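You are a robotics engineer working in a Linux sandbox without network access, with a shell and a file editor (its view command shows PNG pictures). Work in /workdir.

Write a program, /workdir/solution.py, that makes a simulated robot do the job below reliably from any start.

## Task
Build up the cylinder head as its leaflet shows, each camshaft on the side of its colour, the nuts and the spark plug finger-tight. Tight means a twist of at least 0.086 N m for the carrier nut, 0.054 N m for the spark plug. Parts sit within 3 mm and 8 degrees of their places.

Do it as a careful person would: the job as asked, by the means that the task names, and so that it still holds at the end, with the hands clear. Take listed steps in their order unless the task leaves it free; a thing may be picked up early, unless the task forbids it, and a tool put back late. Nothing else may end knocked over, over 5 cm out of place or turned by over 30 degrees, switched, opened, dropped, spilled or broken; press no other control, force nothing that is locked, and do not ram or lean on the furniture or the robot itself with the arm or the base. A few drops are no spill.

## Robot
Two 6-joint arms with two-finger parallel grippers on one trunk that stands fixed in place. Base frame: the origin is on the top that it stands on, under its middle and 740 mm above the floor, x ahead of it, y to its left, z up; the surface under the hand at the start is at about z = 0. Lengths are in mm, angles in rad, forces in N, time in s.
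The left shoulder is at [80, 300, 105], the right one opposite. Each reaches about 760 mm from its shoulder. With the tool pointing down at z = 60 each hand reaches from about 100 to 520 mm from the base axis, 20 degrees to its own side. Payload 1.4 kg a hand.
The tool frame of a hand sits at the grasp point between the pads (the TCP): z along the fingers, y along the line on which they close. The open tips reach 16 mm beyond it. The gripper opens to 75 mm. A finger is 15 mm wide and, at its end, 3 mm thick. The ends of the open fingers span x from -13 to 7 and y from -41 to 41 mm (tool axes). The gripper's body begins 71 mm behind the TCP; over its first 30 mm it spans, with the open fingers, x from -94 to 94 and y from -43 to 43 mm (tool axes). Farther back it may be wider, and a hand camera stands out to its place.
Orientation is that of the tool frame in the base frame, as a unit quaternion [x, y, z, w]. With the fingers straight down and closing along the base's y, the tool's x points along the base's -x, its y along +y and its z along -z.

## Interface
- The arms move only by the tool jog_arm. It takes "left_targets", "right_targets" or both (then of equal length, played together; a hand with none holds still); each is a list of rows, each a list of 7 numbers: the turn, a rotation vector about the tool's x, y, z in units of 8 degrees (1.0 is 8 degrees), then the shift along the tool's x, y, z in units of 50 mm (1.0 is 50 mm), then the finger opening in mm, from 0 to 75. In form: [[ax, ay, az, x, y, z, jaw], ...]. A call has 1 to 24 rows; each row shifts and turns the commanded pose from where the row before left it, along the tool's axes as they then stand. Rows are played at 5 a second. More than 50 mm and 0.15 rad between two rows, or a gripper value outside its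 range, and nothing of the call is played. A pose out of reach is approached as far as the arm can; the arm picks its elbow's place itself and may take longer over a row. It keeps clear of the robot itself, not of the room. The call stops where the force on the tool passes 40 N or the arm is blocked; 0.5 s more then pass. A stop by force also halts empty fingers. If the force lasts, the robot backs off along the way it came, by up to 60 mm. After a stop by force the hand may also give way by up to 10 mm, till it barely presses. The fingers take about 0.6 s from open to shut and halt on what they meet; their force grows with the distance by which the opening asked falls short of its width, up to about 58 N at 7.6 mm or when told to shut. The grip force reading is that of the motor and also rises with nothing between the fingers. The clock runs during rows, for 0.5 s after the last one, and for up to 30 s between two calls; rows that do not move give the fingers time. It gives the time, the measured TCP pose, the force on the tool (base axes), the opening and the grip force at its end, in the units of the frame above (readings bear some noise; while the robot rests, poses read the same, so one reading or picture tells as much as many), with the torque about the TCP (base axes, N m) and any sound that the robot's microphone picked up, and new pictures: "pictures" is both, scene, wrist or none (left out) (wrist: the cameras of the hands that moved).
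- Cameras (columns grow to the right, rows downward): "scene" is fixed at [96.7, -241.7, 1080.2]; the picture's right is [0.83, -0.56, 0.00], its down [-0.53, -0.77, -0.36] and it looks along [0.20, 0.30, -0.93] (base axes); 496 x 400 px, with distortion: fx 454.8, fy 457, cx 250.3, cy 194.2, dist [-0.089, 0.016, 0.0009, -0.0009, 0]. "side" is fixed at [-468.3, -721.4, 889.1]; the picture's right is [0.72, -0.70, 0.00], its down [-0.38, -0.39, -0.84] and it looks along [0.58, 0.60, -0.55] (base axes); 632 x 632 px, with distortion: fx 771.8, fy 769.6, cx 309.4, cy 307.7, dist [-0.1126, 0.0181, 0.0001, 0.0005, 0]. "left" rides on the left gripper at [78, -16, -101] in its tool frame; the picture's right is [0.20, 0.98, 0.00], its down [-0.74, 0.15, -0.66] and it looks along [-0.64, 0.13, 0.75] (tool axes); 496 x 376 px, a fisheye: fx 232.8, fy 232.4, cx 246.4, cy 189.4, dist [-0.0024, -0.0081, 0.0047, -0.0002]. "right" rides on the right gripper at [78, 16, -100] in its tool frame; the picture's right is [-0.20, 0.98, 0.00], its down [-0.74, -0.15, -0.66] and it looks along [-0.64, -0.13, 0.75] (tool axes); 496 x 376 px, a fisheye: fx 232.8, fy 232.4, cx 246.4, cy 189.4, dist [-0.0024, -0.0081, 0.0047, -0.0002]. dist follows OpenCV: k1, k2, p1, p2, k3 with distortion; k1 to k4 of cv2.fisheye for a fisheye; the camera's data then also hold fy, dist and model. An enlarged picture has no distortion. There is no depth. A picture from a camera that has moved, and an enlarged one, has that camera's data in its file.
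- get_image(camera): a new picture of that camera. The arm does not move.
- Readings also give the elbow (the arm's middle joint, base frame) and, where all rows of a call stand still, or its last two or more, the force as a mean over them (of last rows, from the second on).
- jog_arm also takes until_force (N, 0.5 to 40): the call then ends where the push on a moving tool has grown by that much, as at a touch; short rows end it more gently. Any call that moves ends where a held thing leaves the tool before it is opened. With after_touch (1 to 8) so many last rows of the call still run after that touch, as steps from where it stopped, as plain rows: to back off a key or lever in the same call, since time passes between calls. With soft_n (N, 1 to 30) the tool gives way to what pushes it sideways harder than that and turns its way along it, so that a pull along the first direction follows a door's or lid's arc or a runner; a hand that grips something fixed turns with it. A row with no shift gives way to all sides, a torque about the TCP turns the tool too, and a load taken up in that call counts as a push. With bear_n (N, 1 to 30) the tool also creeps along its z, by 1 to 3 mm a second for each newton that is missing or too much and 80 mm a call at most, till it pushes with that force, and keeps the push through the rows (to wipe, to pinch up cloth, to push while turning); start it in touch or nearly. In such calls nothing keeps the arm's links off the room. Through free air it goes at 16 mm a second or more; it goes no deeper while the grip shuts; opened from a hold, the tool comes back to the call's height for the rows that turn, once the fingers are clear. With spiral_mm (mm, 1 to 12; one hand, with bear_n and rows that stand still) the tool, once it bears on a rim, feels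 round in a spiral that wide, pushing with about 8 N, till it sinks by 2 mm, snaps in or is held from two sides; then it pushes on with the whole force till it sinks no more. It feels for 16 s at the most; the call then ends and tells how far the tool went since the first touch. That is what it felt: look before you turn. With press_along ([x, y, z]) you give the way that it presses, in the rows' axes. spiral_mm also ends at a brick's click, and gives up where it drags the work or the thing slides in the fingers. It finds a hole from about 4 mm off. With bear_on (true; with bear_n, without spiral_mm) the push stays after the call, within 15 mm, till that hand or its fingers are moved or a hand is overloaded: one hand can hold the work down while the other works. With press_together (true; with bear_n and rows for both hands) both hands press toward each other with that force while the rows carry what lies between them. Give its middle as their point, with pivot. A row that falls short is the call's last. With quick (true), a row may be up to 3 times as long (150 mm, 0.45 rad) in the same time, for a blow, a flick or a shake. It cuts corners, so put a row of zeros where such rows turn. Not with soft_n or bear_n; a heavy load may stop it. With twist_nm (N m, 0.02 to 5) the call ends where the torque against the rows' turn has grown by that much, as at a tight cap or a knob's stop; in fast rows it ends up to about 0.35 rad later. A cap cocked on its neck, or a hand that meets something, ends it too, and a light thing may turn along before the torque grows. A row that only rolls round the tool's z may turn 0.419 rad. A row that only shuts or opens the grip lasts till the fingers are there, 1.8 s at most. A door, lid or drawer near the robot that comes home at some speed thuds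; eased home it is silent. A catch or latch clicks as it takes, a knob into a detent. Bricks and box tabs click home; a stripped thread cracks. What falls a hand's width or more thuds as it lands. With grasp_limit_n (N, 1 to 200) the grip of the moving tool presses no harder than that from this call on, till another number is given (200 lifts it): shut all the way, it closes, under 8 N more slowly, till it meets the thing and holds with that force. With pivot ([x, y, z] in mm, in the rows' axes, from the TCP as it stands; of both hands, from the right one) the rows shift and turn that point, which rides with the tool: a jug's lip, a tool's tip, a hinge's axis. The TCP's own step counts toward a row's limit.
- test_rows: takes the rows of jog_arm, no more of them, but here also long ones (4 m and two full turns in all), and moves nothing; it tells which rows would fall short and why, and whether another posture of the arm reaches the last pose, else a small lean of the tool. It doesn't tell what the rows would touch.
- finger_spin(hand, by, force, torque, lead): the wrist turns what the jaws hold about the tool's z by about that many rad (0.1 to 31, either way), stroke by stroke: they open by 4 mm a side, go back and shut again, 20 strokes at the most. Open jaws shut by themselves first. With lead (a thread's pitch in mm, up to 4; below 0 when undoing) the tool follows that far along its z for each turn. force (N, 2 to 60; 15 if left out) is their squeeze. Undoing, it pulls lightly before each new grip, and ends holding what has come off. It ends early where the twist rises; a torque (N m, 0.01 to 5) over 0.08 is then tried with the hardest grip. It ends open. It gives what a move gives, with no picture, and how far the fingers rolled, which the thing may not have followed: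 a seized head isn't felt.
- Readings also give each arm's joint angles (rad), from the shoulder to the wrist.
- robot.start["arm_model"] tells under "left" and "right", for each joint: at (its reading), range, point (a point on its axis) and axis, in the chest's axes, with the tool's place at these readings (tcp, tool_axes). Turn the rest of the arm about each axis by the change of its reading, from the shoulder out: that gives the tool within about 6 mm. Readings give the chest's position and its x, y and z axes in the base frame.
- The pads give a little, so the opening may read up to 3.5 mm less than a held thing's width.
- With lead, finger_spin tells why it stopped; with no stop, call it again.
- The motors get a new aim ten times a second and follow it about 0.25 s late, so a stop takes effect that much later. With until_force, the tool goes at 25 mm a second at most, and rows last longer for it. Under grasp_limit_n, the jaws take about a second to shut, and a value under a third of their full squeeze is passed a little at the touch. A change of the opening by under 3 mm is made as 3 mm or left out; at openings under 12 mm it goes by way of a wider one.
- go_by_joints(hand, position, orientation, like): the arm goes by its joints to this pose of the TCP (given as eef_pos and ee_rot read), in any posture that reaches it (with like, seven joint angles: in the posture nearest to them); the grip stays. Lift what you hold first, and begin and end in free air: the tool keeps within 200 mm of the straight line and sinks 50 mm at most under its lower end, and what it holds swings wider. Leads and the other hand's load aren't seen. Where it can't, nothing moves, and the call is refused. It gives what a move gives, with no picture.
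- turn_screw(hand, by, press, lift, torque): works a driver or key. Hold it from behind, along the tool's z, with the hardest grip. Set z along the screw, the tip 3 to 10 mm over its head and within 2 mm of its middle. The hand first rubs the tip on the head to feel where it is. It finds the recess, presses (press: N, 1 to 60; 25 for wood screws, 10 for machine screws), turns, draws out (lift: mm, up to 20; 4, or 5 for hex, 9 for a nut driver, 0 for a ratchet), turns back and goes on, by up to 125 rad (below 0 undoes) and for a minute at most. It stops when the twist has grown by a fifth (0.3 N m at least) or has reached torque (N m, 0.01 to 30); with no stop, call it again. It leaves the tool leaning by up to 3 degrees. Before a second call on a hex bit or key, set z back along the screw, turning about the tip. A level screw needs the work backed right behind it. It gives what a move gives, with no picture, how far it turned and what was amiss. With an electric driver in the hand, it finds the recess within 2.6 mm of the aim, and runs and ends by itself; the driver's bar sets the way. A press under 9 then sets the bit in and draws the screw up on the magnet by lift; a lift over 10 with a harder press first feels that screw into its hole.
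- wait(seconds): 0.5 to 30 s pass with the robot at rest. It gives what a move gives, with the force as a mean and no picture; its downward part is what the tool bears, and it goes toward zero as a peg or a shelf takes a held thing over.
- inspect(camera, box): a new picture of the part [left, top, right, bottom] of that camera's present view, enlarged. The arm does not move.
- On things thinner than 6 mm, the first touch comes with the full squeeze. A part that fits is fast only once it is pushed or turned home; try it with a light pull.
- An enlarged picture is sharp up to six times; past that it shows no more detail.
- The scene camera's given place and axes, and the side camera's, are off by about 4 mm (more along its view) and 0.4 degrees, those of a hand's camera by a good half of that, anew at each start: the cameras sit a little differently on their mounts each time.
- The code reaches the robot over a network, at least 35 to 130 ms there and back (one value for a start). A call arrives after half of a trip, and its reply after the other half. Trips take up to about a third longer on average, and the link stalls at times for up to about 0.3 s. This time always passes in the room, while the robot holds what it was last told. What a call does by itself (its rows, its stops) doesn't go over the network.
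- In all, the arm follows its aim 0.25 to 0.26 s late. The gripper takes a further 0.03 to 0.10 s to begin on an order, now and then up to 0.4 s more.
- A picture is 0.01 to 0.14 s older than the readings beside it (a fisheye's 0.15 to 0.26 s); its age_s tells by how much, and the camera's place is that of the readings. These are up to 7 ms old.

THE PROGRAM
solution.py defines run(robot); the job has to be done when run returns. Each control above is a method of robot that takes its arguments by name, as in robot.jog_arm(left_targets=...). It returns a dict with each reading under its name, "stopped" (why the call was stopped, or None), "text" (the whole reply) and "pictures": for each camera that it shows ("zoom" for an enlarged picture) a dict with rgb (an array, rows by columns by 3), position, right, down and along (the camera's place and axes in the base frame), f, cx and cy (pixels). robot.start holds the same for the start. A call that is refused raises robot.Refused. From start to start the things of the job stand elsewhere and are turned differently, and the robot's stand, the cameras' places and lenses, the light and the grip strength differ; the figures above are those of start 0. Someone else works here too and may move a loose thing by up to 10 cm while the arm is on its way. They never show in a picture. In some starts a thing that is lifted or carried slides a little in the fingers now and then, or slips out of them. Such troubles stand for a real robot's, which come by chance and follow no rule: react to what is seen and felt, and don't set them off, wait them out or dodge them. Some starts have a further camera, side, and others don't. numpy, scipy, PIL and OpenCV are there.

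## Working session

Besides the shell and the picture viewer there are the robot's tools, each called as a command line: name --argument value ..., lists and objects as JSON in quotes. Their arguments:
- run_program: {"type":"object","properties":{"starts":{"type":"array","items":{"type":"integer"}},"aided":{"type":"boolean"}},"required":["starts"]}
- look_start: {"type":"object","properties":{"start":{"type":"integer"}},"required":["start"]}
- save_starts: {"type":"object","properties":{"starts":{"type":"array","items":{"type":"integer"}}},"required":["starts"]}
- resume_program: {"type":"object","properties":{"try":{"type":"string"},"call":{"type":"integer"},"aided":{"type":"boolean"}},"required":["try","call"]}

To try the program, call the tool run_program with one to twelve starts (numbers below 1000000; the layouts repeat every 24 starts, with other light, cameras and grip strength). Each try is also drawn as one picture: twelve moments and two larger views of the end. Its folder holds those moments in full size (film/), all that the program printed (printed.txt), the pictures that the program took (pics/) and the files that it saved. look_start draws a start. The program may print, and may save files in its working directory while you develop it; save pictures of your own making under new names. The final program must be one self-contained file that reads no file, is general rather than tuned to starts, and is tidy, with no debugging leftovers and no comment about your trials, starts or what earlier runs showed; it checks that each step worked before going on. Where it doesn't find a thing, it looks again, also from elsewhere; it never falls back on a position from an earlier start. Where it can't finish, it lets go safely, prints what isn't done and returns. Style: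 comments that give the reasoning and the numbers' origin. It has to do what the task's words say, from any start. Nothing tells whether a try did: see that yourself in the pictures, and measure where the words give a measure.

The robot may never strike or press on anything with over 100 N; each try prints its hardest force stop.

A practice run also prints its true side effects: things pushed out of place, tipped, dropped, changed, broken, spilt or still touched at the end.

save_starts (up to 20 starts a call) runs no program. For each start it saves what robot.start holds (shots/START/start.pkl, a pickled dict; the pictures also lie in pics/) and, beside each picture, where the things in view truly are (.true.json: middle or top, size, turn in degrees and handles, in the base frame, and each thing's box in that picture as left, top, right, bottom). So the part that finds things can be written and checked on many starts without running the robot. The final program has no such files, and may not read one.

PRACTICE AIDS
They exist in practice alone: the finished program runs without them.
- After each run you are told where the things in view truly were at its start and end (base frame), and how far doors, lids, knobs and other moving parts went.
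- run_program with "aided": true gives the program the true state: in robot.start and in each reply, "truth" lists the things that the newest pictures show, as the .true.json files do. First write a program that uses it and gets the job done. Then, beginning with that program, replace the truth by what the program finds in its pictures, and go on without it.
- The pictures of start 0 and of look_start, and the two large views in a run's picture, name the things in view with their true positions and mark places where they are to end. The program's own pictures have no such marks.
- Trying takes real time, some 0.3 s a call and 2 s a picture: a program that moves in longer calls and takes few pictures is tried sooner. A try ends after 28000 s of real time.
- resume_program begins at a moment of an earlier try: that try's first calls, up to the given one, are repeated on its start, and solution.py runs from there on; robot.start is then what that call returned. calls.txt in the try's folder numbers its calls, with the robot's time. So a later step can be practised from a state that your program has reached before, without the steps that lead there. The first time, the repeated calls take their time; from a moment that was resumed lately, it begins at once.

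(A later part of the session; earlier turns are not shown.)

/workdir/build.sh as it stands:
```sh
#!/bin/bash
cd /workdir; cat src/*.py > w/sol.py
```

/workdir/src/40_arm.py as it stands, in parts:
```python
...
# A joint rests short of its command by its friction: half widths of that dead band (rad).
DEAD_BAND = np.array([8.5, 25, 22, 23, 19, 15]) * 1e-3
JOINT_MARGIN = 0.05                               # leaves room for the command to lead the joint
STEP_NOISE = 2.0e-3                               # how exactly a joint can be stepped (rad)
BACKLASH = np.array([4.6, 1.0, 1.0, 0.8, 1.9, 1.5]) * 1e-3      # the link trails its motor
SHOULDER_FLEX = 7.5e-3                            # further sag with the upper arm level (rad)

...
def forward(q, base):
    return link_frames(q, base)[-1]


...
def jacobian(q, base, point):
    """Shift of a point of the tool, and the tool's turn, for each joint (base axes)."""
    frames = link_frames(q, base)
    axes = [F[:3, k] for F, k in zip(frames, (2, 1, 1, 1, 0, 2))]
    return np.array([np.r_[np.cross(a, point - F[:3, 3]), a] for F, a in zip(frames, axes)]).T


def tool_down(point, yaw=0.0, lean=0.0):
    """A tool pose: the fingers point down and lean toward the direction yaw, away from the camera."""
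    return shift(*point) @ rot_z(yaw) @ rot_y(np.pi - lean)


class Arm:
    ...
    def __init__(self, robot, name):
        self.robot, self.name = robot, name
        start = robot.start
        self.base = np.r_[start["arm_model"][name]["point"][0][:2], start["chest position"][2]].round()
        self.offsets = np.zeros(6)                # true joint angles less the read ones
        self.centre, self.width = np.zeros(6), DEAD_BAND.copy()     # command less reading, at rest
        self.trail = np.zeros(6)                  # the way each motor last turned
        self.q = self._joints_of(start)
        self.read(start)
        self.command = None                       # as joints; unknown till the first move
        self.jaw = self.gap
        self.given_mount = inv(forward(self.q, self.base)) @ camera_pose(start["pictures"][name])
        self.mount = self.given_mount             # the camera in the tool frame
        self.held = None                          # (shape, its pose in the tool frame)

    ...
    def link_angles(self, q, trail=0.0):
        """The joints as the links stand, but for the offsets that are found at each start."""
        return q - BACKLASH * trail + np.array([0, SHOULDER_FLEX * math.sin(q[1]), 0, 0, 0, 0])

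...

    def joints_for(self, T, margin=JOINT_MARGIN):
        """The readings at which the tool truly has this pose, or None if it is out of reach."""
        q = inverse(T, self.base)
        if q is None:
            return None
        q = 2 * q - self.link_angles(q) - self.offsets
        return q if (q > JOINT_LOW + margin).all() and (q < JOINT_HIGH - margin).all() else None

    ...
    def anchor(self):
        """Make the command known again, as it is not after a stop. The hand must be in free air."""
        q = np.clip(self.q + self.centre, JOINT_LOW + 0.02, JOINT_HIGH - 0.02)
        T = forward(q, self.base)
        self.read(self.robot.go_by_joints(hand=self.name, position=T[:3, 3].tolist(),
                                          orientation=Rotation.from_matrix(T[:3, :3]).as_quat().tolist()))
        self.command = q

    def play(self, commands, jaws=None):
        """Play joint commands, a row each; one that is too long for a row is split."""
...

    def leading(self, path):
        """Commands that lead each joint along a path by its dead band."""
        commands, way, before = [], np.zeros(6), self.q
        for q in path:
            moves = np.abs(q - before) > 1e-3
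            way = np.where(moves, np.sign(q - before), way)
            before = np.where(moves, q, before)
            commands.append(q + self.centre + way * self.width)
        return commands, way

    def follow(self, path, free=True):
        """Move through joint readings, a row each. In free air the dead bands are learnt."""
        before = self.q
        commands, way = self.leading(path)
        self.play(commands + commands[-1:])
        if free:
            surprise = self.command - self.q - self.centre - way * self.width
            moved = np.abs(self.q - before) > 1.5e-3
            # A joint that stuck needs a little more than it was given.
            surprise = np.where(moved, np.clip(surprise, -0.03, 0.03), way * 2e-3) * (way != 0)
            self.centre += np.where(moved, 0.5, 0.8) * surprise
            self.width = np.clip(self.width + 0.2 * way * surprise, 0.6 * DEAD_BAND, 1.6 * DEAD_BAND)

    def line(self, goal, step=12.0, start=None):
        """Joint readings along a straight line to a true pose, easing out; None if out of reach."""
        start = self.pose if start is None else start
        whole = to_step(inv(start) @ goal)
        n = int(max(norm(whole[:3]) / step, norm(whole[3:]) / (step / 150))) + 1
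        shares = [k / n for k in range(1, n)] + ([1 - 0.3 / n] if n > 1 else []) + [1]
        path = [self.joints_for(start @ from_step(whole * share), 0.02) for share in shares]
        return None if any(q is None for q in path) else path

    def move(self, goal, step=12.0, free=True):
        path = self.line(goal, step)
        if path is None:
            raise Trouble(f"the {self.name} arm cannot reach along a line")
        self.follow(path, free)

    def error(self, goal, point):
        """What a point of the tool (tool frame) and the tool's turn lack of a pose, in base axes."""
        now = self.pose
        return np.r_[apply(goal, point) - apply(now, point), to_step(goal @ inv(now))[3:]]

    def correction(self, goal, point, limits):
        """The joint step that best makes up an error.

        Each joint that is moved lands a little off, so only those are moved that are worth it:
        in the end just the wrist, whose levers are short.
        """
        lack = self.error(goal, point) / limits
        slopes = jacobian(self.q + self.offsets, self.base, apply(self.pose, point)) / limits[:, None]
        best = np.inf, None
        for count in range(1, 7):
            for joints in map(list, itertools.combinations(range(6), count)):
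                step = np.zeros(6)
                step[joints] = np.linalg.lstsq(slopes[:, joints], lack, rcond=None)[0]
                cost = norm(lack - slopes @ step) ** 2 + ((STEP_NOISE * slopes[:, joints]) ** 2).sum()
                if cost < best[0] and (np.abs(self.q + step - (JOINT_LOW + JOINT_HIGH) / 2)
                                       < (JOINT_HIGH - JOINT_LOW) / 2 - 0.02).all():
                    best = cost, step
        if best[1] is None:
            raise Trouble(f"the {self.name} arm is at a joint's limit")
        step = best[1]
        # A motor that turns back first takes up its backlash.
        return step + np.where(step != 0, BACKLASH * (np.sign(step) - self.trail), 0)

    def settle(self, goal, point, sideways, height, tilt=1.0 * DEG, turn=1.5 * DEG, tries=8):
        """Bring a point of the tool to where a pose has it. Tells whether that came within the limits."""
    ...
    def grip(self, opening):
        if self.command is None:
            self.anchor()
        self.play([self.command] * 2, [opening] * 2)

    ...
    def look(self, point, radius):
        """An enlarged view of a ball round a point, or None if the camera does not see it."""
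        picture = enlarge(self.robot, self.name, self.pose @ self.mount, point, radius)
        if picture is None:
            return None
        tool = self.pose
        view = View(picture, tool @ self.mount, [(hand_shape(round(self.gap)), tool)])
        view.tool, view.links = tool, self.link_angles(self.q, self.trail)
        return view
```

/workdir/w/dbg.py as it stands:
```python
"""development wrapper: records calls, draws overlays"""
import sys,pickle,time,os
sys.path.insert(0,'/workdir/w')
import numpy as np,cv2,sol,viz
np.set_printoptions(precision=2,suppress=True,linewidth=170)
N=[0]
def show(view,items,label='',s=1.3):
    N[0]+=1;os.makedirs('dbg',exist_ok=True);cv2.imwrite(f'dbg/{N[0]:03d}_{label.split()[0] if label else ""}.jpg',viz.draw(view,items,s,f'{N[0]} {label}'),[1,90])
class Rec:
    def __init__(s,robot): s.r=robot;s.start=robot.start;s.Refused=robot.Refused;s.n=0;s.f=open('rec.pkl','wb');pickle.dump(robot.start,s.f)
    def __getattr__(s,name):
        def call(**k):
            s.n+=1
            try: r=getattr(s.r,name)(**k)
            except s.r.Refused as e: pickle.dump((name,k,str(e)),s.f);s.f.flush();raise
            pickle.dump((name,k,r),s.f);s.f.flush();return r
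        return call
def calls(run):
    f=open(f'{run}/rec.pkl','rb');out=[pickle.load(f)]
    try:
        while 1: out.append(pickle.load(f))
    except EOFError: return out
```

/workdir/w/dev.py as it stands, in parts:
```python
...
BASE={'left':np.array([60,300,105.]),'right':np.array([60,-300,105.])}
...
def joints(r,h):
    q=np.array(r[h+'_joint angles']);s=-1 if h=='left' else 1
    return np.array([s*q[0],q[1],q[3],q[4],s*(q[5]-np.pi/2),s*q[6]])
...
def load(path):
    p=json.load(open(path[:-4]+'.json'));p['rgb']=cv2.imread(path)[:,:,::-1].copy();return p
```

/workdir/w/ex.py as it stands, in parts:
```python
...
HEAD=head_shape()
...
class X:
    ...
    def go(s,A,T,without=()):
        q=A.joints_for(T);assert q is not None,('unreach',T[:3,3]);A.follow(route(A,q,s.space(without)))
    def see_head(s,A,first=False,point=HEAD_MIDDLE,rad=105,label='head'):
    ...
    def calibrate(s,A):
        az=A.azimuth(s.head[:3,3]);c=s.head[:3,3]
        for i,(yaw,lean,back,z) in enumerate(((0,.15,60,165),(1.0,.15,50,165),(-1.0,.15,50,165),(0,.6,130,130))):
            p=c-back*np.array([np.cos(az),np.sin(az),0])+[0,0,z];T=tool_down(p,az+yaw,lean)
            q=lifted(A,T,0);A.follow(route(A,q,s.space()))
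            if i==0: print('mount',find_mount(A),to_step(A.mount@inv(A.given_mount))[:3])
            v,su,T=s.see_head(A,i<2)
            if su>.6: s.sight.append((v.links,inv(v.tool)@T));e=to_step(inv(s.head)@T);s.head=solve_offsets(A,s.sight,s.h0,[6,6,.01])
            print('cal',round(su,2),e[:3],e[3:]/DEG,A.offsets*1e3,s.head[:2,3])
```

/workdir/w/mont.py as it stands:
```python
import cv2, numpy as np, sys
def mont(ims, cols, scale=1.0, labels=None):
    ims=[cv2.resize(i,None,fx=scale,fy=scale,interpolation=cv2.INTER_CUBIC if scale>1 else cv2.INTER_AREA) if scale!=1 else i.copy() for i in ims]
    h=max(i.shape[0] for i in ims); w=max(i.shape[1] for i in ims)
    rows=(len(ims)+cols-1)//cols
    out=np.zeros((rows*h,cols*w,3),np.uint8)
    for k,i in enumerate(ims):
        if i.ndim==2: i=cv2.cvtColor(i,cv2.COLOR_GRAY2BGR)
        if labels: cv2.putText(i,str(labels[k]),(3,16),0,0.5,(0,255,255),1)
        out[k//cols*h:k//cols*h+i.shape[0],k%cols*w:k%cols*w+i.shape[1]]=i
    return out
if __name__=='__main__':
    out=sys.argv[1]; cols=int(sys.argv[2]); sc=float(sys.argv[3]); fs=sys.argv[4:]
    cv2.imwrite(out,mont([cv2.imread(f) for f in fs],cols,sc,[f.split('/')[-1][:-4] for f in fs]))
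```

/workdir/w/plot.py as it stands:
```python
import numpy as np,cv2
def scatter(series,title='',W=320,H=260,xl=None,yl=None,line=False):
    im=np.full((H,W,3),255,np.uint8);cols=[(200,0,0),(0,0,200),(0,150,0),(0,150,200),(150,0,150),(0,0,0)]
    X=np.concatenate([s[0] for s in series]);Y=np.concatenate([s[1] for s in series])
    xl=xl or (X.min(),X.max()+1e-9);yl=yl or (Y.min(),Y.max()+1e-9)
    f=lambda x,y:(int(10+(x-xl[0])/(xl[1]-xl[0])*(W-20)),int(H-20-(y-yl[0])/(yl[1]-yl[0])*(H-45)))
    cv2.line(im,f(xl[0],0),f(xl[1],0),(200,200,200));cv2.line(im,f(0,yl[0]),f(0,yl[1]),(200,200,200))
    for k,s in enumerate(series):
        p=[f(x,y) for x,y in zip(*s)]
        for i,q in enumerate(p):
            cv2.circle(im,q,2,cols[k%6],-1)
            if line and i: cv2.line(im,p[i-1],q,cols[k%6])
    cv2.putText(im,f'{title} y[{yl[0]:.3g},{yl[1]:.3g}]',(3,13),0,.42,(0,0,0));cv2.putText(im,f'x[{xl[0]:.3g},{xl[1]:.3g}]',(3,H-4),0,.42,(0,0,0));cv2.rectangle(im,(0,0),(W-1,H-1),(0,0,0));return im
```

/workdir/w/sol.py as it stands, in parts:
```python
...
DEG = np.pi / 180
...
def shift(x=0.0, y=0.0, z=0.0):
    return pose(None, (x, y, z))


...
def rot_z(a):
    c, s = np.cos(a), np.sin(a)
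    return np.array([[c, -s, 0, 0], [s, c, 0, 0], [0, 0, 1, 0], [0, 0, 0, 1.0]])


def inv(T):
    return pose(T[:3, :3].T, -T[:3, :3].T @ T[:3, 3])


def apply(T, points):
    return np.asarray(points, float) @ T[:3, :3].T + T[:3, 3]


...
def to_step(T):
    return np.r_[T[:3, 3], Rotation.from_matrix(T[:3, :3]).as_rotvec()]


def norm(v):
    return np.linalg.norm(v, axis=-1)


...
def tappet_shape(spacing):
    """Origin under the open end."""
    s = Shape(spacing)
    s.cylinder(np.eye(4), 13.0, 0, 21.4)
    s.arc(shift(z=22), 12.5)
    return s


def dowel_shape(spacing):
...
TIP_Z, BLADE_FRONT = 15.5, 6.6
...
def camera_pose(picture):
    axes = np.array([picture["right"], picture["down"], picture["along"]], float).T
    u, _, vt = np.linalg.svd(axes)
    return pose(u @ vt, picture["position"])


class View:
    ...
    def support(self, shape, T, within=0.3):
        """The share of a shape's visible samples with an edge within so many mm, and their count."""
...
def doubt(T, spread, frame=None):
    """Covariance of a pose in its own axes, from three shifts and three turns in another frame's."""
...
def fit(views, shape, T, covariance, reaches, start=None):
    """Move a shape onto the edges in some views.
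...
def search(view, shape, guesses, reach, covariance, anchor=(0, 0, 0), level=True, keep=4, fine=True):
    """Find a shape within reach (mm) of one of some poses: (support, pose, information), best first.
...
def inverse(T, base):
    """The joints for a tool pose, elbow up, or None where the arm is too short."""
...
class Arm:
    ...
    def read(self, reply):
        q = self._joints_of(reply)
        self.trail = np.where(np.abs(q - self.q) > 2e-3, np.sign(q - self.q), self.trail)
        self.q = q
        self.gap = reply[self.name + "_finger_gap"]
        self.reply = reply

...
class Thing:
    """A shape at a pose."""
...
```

View /workdir/w/m.png

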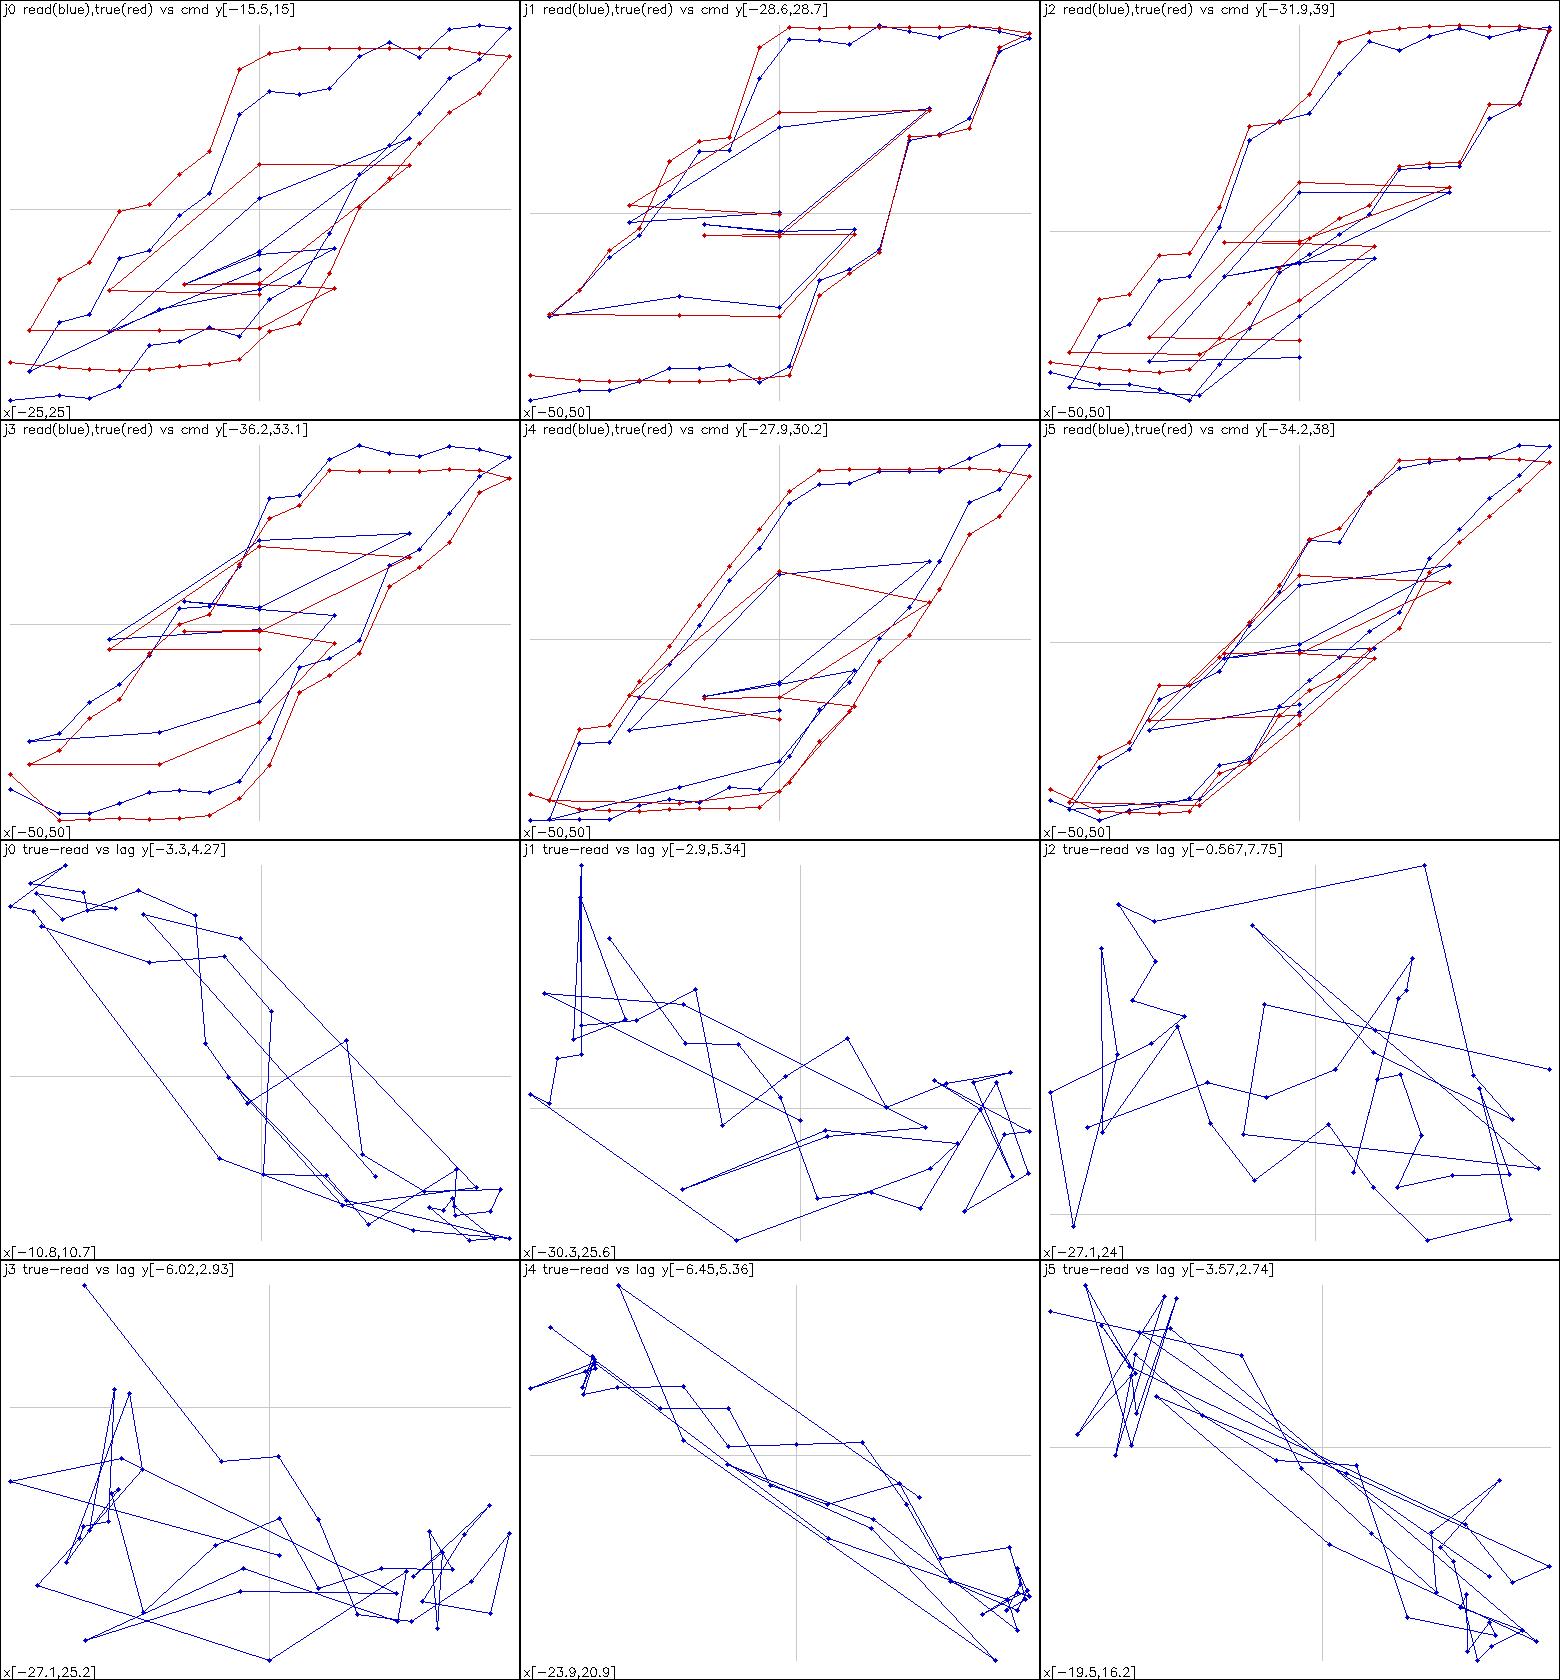

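```bash
cd /workdir/w; cat > t.py <<'E'
from dbg import *
from sol import *
import dev
from plot import scatter
from mont import mont
L=pickle.load(open('../runs/011_start9/log.pkl','rb'));c,r,t=[np.array([l[i] for l in L])*1e3 for i in range(3)]
C=calls('../runs/011_start9');st=C[0];C=C[1:][-2*len(L):]
b=dev.BASE['left'];M=inv(dev.read(st,'left'))@camera_pose(st['pictures']['left'])
J=np.array([dev.joints(x[2],'left') for x in C[::2]]);Q=np.array([inverse(dev.read(x[2],'left'),b) for x in C[::2]]);P=np.array([inverse(camera_pose(x[2]['pictures']['zoom'])@inv(M),b) for x in C[1::2]])
print(C[1][2].keys());print(C[0][2]['text'])
J,Q,P=[(x-x.mean(0))*1e3+r.mean(0) for x in(J,Q,P)]
print('J-P',(J-P).std(0),'Q-P',(Q-P).std(0),'r-P',(r-P).std(0))
ims=[scatter([(c[:,j]-P[:,j],t[:,j]-P[:,j])],f'j{j} true-read vs lag (pic)',520,330,line=True) for j in range(6)]+[scatter([(c[:,j],P[:,j]),(c[:,j],t[:,j])],f'j{j}',520,330,line=True) for j in range(6)]
cv2.imwrite('m.png',mont(ims,3))
E
python3 t.py
```

```text
dict_keys(['stopped', 'text', '1.50 times; it has an f, cx and cy of its own', 'pictures'])
clock: 19.3
left_eef_pos: [345.8, 81.2, 170.7]
left_ee_rot: [0.311, 0.94, -0.037, 0.134]
left_ft_force: [0.8, -0.6, -1.7]
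left_moment: [0.0, 0.07, -0.06]
left_finger_gap: 74.9
left_grip_force: 0.0
left_joint angles: [0.66, 0.267, 0.0, 1.326, 1.267, 1.59, 0.017]
left_elbow: [131.1, 244.9, 359.9]
right_eef_pos: [399.1, -292.5, 122.8]
right_ee_rot: [0.005, 1.0, 0.011, -0.005]
right_ft_force: [0.1, -0.7, -0.8]
right_moment: [-0.02, -0.03, -0.02]
right_finger_gap: 74.9
right_grip_force: 0.0
right_joint angles: [0.009, 0.447, 0.0, 1.288, 1.417, 1.55, 0.019]
right_elbow: [194.0, -299.1, 343.1]
left joints allow a turn about the tool's z of: [2.094, -2.094]
chest position: [0.1, -0.0, 105.0]
chest axes: [[1.0, 0.0, 0.0], [0.0, 1.0, 0.0], [0.0, 0.0, 1.0]]
J-P [0.67 0.73 1.08 0.79 0.61 0.78] Q-P [0.62 0.99 1.39 1.3  1.   1.02] r-P [0.54 1.22 1.64 1.35 0.68 0.95]
```

View /workdir/w/m.png

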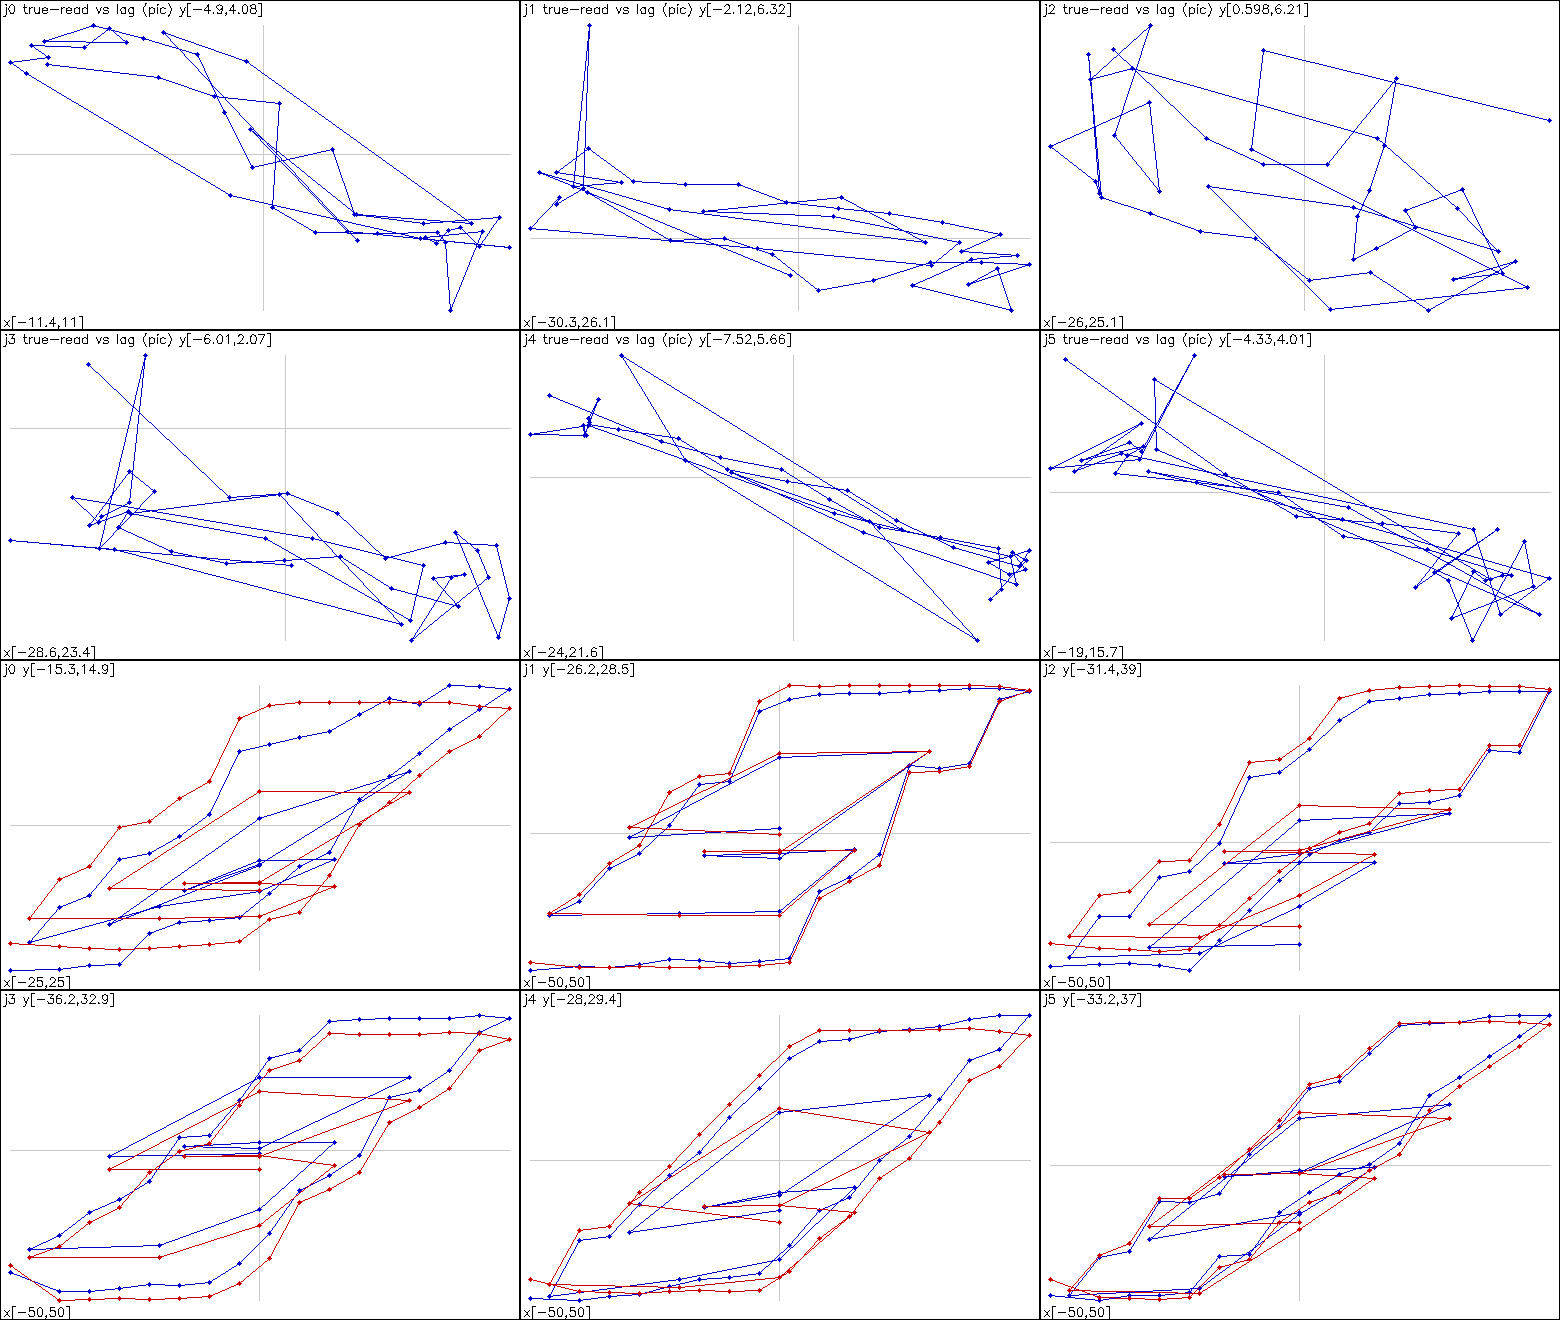

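```bash
cd /workdir; python3 - <<'E'
s=open('src/40_arm.py').read()
s=s.replace("DEAD_BAND = np.array([8.5, 25, 22, 23, 19, 15]) * 1e-3","DEAD_BAND = np.array([12, 24, 21, 22, 22, 16]) * 1e-3")
s=s.replace("BACKLASH = np.array([4.6, 1.0, 1.0, 0.8, 1.9, 1.5]) * 1e-3      # the link trails its motor\n","""# A link trails its motor by this share of the motor's lag, the base by its gears' play at most.
GIVE = np.array([0.7, 0.04, 0.04, 0.04, 0.15, 0.12])
MOST_GIVE = np.array([4, 10, 10, 10, 20, 20]) * 1e-3
""")
a=s.index("        self.trail = np.zeros(6)");b=s.index("    def joints_for")
s=s[:a]+'''        self.way = np.zeros(6)                    # the way each joint was last driven
        self.command = None                       # as joints; unknown till the first move
        self.read(start)
        self.jaw = self.gap
        self.mount = inv(forward(self.q, self.base)) @ camera_pose(start["pictures"][name])
        self.held = None                          # (shape, its pose in the tool frame)

    def read(self, reply):
        angles = reply[self.name + "_joint angles"]
        side = -1 if self.name == "left" else 1
        q = np.array([side * angles[0], angles[1], angles[3], angles[4],
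                      side * (angles[5] - np.pi / 2), side * angles[6]])
        # The angles are good to 0.6 mrad and the tool's place to 0.2 mm; both are made use of.
        T = forward(q, self.base)
        slopes = jacobian(q, self.base, T[:3, 3])[:3] * 0.6e-3
        q += 0.6e-3 * slopes.T @ np.linalg.solve(slopes @ slopes.T + 0.2 ** 2 * np.eye(3),
                                                 reply[self.name + "_eef_pos"] - T[:3, 3])
        if self.command is not None:
            q -= np.clip(GIVE * (self.command - q), -MOST_GIVE, MOST_GIVE)
        self.q, self.gap, self.reply = q, reply[self.name + "_finger_gap"], reply

    # -- where the hand truly is -------------------------------------------------------------
    @staticmethod
    def sagged(q):
        return q + np.array([0, SHOULDER_FLEX * math.sin(q[1]), 0, 0, 0, 0])

    def pose_at(self, q):
        return forward(self.sagged(q) + self.offsets, self.base)

    @property
    def pose(self):
        return self.pose_at(self.q)

'''+s[b:]
s=s.replace("2 * q - self.link_angles(q) - self.offsets","2 * q - self.sagged(q) - self.offsets")
s=s.replace("view.tool, view.links = tool, self.link_angles(self.q, self.trail)","view.tool, view.links = tool, self.sagged(self.q)")
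s=s.replace('''        step = best[1]
        # A motor that turns back first takes up its backlash.
        return step + np.where(step != 0, BACKLASH * (np.sign(step) - self.trail), 0)
''','''        return best[1]
''')
s=s.replace('''        self.read(self.robot.go_by_joints(hand=self.name, position=T[:3, 3].tolist(),
                                          orientation=Rotation.from_matrix(T[:3, :3]).as_quat().tolist()))
        self.command = q
''','''        reply = self.robot.go_by_joints(hand=self.name, position=T[:3, 3].tolist(),
                                        orientation=Rotation.from_matrix(T[:3, :3]).as_quat().tolist())
        self.command = q
        self.read(reply)
''')
a=s.index("    def leading");b=s.index("    def line(")
s=s[:a]+'''    def leading(self, path):
        """Commands that lead each joint along a path by its dead band, and the last ways driven."""
        commands, driven, before = [], np.zeros(6), self.q
        for q in path:
            moves = np.abs(q - before) > 7e-4
            driven = np.where(moves, np.sign(q - before), driven)
            before = np.where(moves, q, before)
            commands.append(q + self.centre + np.where(driven, driven, HOLD * self.way) * self.width)
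        return commands, driven

    def follow(self, path, free=True):
        """Move through joint angles, a row each. In free air the dead bands are learnt."""
        before = self.q
        commands, driven = self.leading(path)
        self.way = np.where(driven, driven, self.way)
        # Three more rows let the arm arrive; then the lead is eased, or the joints would creep on.
        self.play(commands + commands[-1:] * 2 + [path[-1] + self.centre + HOLD * self.way * self.width])
        if free:
            moved = np.abs(self.q - before) > 1.5e-3
            # A joint that stuck needs a little more than it was given.
            short = np.where(moved, np.clip(path[-1] - self.q, -0.03, 0.03), driven * 2.5e-3) * (driven != 0)
            self.centre += np.where(moved, 0.4, 0.7) * short
            self.width = np.clip(self.width + 0.25 * driven * short, 0.6 * DEAD_BAND, 1.6 * DEAD_BAND)

'''+s[b:]
s=s.replace("JOINT_MARGIN =","HOLD = 0.5                                        # share of it kept at rest, to keep the gears in mesh\nJOINT_MARGIN =")
open('src/40_arm.py','w').write(s)
E
./build.sh
sed -i "s/to_step(A.mount@inv(A.given_mount))\[:3\]/A.mount[:3,3]/" w/ex.py
cat >> w/ex.py <<'E'
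    def grasp(s,floor,lean): return tool_down((0,0,floor+6.5*abs(np.sin(lean))),0,lean)@shift(z=-TIP_Z)
    def pick(s,A,th,G,width,turns=(0,),anchor=(0,0,10),rad=32,up=45):
        A.jaw=width+12;T=th.pose@G;s.go(A,shift(z=up)@T)
        v=A.look(apply(th.pose,anchor),rad)
        su,P,I=search(v,th.shape,[th.pose@rot_z(a) for a in turns],10,lambda T:doubt(T,[5,5,.7,.003,.003,.2]),anchor)[0];show(v,[(th.shape,P)],f'pick {su:.2f}')
        print('part',round(su,2),P[:3,3]-th.pose[:3,3]);th.pose=P if len(turns)>1 or rad>50 else shift(*P[:3,3]);T=th.pose@G;tip=(0,0,TIP_Z)
        A.move(shift(z=16)@T);A.settle(shift(z=16)@T,tip,1.2,4);A.move(shift(z=1)@T,6);A.settle(T,tip,1.2,.9,1.5*DEG,2.5*DEG);e=A.error(T,tip)
        A.grip(0);print('grasp',e[:3],A.gap,A.reply[A.name+'_grip_force']);A.held=(th.shape,inv(A.pose)@th.pose);s.things.remove(th)
        A.move(shift(z=up)@A.pose,8);s.inhand(A,anchor,rad*.6 if rad<50 else rad)
    def inhand(s,A,anchor,rad):
        sh,H=A.held;v=A.look(apply(A.pose@H,anchor),rad);H=shift(y=-H[1,3])@H;F=v.tool@shift(z=10)
        su,P,I=search(v,sh,[v.tool@H],3,lambda T:doubt(T,[2,.2,2,.005,.06,.005],F)+np.diag([0,0,0,0,0,.01]),anchor,False)[0];show(v,[(sh,P)],f'inhand {su:.2f}')
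        N=inv(v.tool)@P;e=to_step(inv(shift(z=10))@N@inv(H)@shift(z=10));print('inhand',round(su,2),e[:3],e[3:]/DEG,'sd',np.sqrt(np.diag(np.linalg.inv(I+np.eye(6)*1e-2)))[:3]);A.held=(sh,N)
    def aim(s,A,seat,yaw,above,off=(0,0),rad=60,tol=.3):
        sh,H=A.held;p=H[:3,3];head=s.head
        def goal(h,z):
            T=h@shift(off[0],off[1],z)@seat@inv(H)
            if yaw is None: return T
            c=h@shift(off[0],off[1],z)@seat;return c@rot_z(yaw-np.arctan2(T[1,1],T[0,1])+np.pi/2)@inv(H)
        s.go(A,goal(head,above+22));v,su,head=s.see_head(A);print('head',round(su,2),to_step(inv(s.head)@head)[:3]);A.move(goal(head,above+2),6)
        for k in range(3):
            n=s.r.n;ok=A.settle(goal(head,above),p,tol,1.0,1.*DEG,2*DEG if yaw is not None else .3*DEG);v=A.look(apply(head@seat,(0,0,above-8)),rad);v.screens+=[(sh,v.tool@H)]+[(t.shape,t.pose) for t in s.things if norm(t.pose[:2,3]-s.head[:2,3])<90]
            head,_=fit([v],HEAD,head,doubt(head,[1,1,1,.003,.003,.003],v.tool),[1.2,.8,.5,.3]);e=A.error(goal(head,above),p);su=v.support(HEAD,head)[0];v.screens.pop(1);show(v,[(HEAD,head),(sh,v.tool@H)],f'aim {su:.2f}')
            print('aim',ok,s.r.n-n,e[:3],e[3:]/DEG)
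            if norm(e[:2])<tol*1.5: break
        return lambda z:goal(head,z)
    def state(s,A,G,l=''):
        e=A.error(G,A.held[1][:3,3] if A.held else (0,0,15));print(l,-e[:3],e[3:]/DEG,'F',A.reply[A.name+'_ft_force'],'lag',((A.command-A.q)*1e3).round() if A.command is not None else None,[l for l in A.reply['text'].split('\n') if 'sound' in l or 'hear' in l])
E
cat > solution.py <<'E'
import sys; sys.path.insert(0,'/workdir/w')
from ex import *
def run(robot):
    x=X(robot,9);A=x.L;x.calibrate(A);tp=tappet_shape(1.5);dw=dowel_shape(1.)
    x.things=[Thing(tp,shift(313,243)),Thing(tp,shift(128,242)),Thing(dw,shift(236,129)),Thing(tp,shift(515,336))];a,b,c,d=x.things
    for th,yaw,seat,rim,fl,w,pyaw,lean in((a,-1.2,shift(-38,-19,62),13,13,26,-.6,.15),(c,-.8,shift(0,-52,84),14,15,10,-.6,.15),(d,0.2,shift(38,19,62),13,13,26,-.9,.25)):
        G=rot_z(yaw)@x.grasp(fl,lean);x.pick(A,th,G,w)
        g=x.aim(A,seat,pyaw,rim+(6 if w>20 else 2))
        for z in np.arange(rim+(3 if w>20 else -1),-1,-3.):
            A.move(g(z),6,False);x.state(A,g(0),f'z{z}')
        A.grip(w+6);A.held=None;A.move(shift(z=45)@A.pose,8);th.pose=x.head@seat
        v=A.look(apply(th.pose,(0,0,18)),35);show(v,[(th.shape,th.pose)],'after');x.things.append(th)
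E
```

```text
(no output)
```

run_program --starts '[9]'

```text
start 9: the program crashed; ended at 74 s after 47 calls; force stops 0; side effects: ch dowel is still touched; picture: runs/012_start9/film.png
truly, at the start (base frame, mm): blue inlet camshaft middle [452.0, 285.0, 34.0], turned -90.0 degrees; red exhaust camshaft middle [368.0, 285.0, 34.0], turned -90.0 degrees; bucket tappet middle [313.0, 243.0, 11.0], turned -104.0 degrees; bucket tappet middle [536.0, 183.0, 11.0], turned 98.0 degrees; bucket tappet middle [128.0, 242.0, 11.0], turned 97.0 degrees; bucket tappet middle [515.0, 336.0, 11.0], turned 86.0 degrees; dowel pin middle [236.0, 129.0, 12.0], turned -93.0 degrees; cam carrier middle [318.0, -116.0, 9.0], turned 133.0 degrees; dowel pin middle [515.0, 24.0, 12.0], turned 154.0 degrees; cam carrier middle [267.0, 226.0, 9.0], turned 176.0 degrees; carrier nut middle [269.0, -24.0, 6.0], turned 0.0 degrees; carrier nut middle [522.0, -8.0, 6.0], turned 1.0 degrees; carrier nut middle [157.0, 78.0, 6.0], turned 109.0 degrees; carrier nut middle [547.0, -192.0, 6.0], turned 139.0 degrees; spark plug middle [426.0, -123.0, 48.0], turned -101.0 degrees; large golden gear middle [377.0, -285.0, 19.0], turned -90.0 degrees
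truly, at the end (base frame, mm): blue inlet camshaft middle [452.0, 285.0, 34.0], turned -90.0 degrees; red exhaust camshaft middle [368.0, 285.0, 34.0], turned -90.0 degrees; bucket tappet middle [327.0, 61.0, 73.0], turned -69.0 degrees; bucket tappet middle [536.0, 183.0, 11.0], turned 98.0 degrees; bucket tappet middle [128.0, 242.0, 11.0], turned 97.0 degrees; bucket tappet middle [515.0, 336.0, 11.0], turned 86.0 degrees; dowel pin middle [235.0, 131.0, 57.0], turned -93.0 degrees; cam carrier middle [318.0, -116.0, 9.0], turned 133.0 degrees; dowel pin middle [515.0, 24.0, 12.0], turned 154.0 degrees; cam carrier middle [267.0, 226.0, 9.0], turned 176.0 degrees; carrier nut middle [269.0, -24.0, 6.0], turned 0.0 degrees; carrier nut middle [522.0, -8.0, 6.0], turned 1.0 degrees; carrier nut middle [157.0, 78.0, 6.0], turned 109.0 degrees; carrier nut middle [547.0, -192.0, 6.0], turned 139.0 degrees; spark plug middle [426.0, -123.0, 48.0], turned -101.0 degrees; large golden gear middle [377.0, -285.0, 19.0], turned -90.0 degrees
mount True [ 76.38 -16.01 -98.66]
cal 0.9 [ 1.04 -8.07 -0.57] [-0.38  0.46 -3.82] [  0.66  -2.38   1.15  -0.4  -19.6  -62.02] [367.25  78.96]
cal 0.92 [ 0.8   1.71 -0.33] [-0.13  0.11  0.31] [ -1.5   -5.88   4.68  -0.37 -21.3  -63.61] [366.9   80.29]
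cal 0.91 [0.65 0.26 0.56] [ 0.01 -0.12  0.12] [ -2.45  -4.62   3.81  -0.24 -20.97 -65.34] [367.    80.01]
cal 0.9 [1.1 0.1 1.4] [-0.14 -0.17  0.28] [ -2.85  -7.87   7.98  -0.23 -20.52 -65.26] [366.2   80.46]
part 0.97 [-1.1   0.56 -1.04]
grasp [-0.64  0.49 -0.22] 25.0 57.5
inhand 0.94 [-1.02  0.32  0.56] [-0.02 -0.51  0.  ] sd [0.1  0.16 0.18]
head 0.91 [0.12 0.09 0.27]
aim True 8 [-0.16 -0.03  0.18] [-0.39  0.38 -0.62]
z16.0 [-0.33 -0.71 15.59] [-0.03  0.08  0.4 ] F [0.5, -0.4, 0.6] lag [ 3.  8.  5. -8. 10.  3.] []
z13.0 [ 0.08 -1.5  13.77] [ 0.11  0.15 -0.  ] F [0.8, -0.7, 1.1] lag [  3.   8.  10. -10.  10.  -6.] []
z10.0 [ 0.47 -0.37  8.84] [0.05 0.14 0.26] F [1.1, -1.4, 1.3] lag [ 1.  8.  1. -3.  9.  3.] []
z7.0 [ 0.43 -0.39  6.53] [0.08 0.13 0.03] F [1.0, -0.5, 0.8] lag [ 1.  9.  3. -5.  9. -9.] []
z4.0 [ 0.03 -1.09  3.29] [0.09 0.19 0.31] F [1.7, -1.4, 0.8] lag [  3.   9.   2.  -3.  10. -11.] []
z1.0 [ 0.69 -0.03  1.47] [0.07 0.17 0.12] F [1.3, -0.4, 0.7] lag [ -0.   9.   6.  -8.  10. -11.] []
part 0.95 [ 0.6   0.09 -0.55]
grasp [0.13 0.42 0.49] 8.6 57.7
inhand 0.86 [ 0.5   0.12 -0.65] [-0.07 -0.38  0.02] sd [0.32 0.24 0.53]
Traceback (most recent call last):
  File "solution.py", line 8, in run
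    g=x.aim(A,seat,pyaw,rim+(6 if w>20 else 2))
  File "/workdir/w/ex.py", line 52, in aim
    s.go(A,goal(head,above+22));v,su,head=s.see_head(A);print('head',round(su,2),to_step(inv(s.head)@head)[:3]);A.move(goal(head,above+2),6)
    ~~~~^^^^^^^^^^^^^^^^^^^^^^^
  File "/workdir/w/ex.py", line 14, in go
    q=A.joints_for(T);assert q is not None,('unreach',T[:3,3]);A.follow(route(A,q,s.space(without)))
                             ^^^^^^^^^^^^^
AssertionError: ('unreach', array([365.14,  29.13, 152.25]))
```

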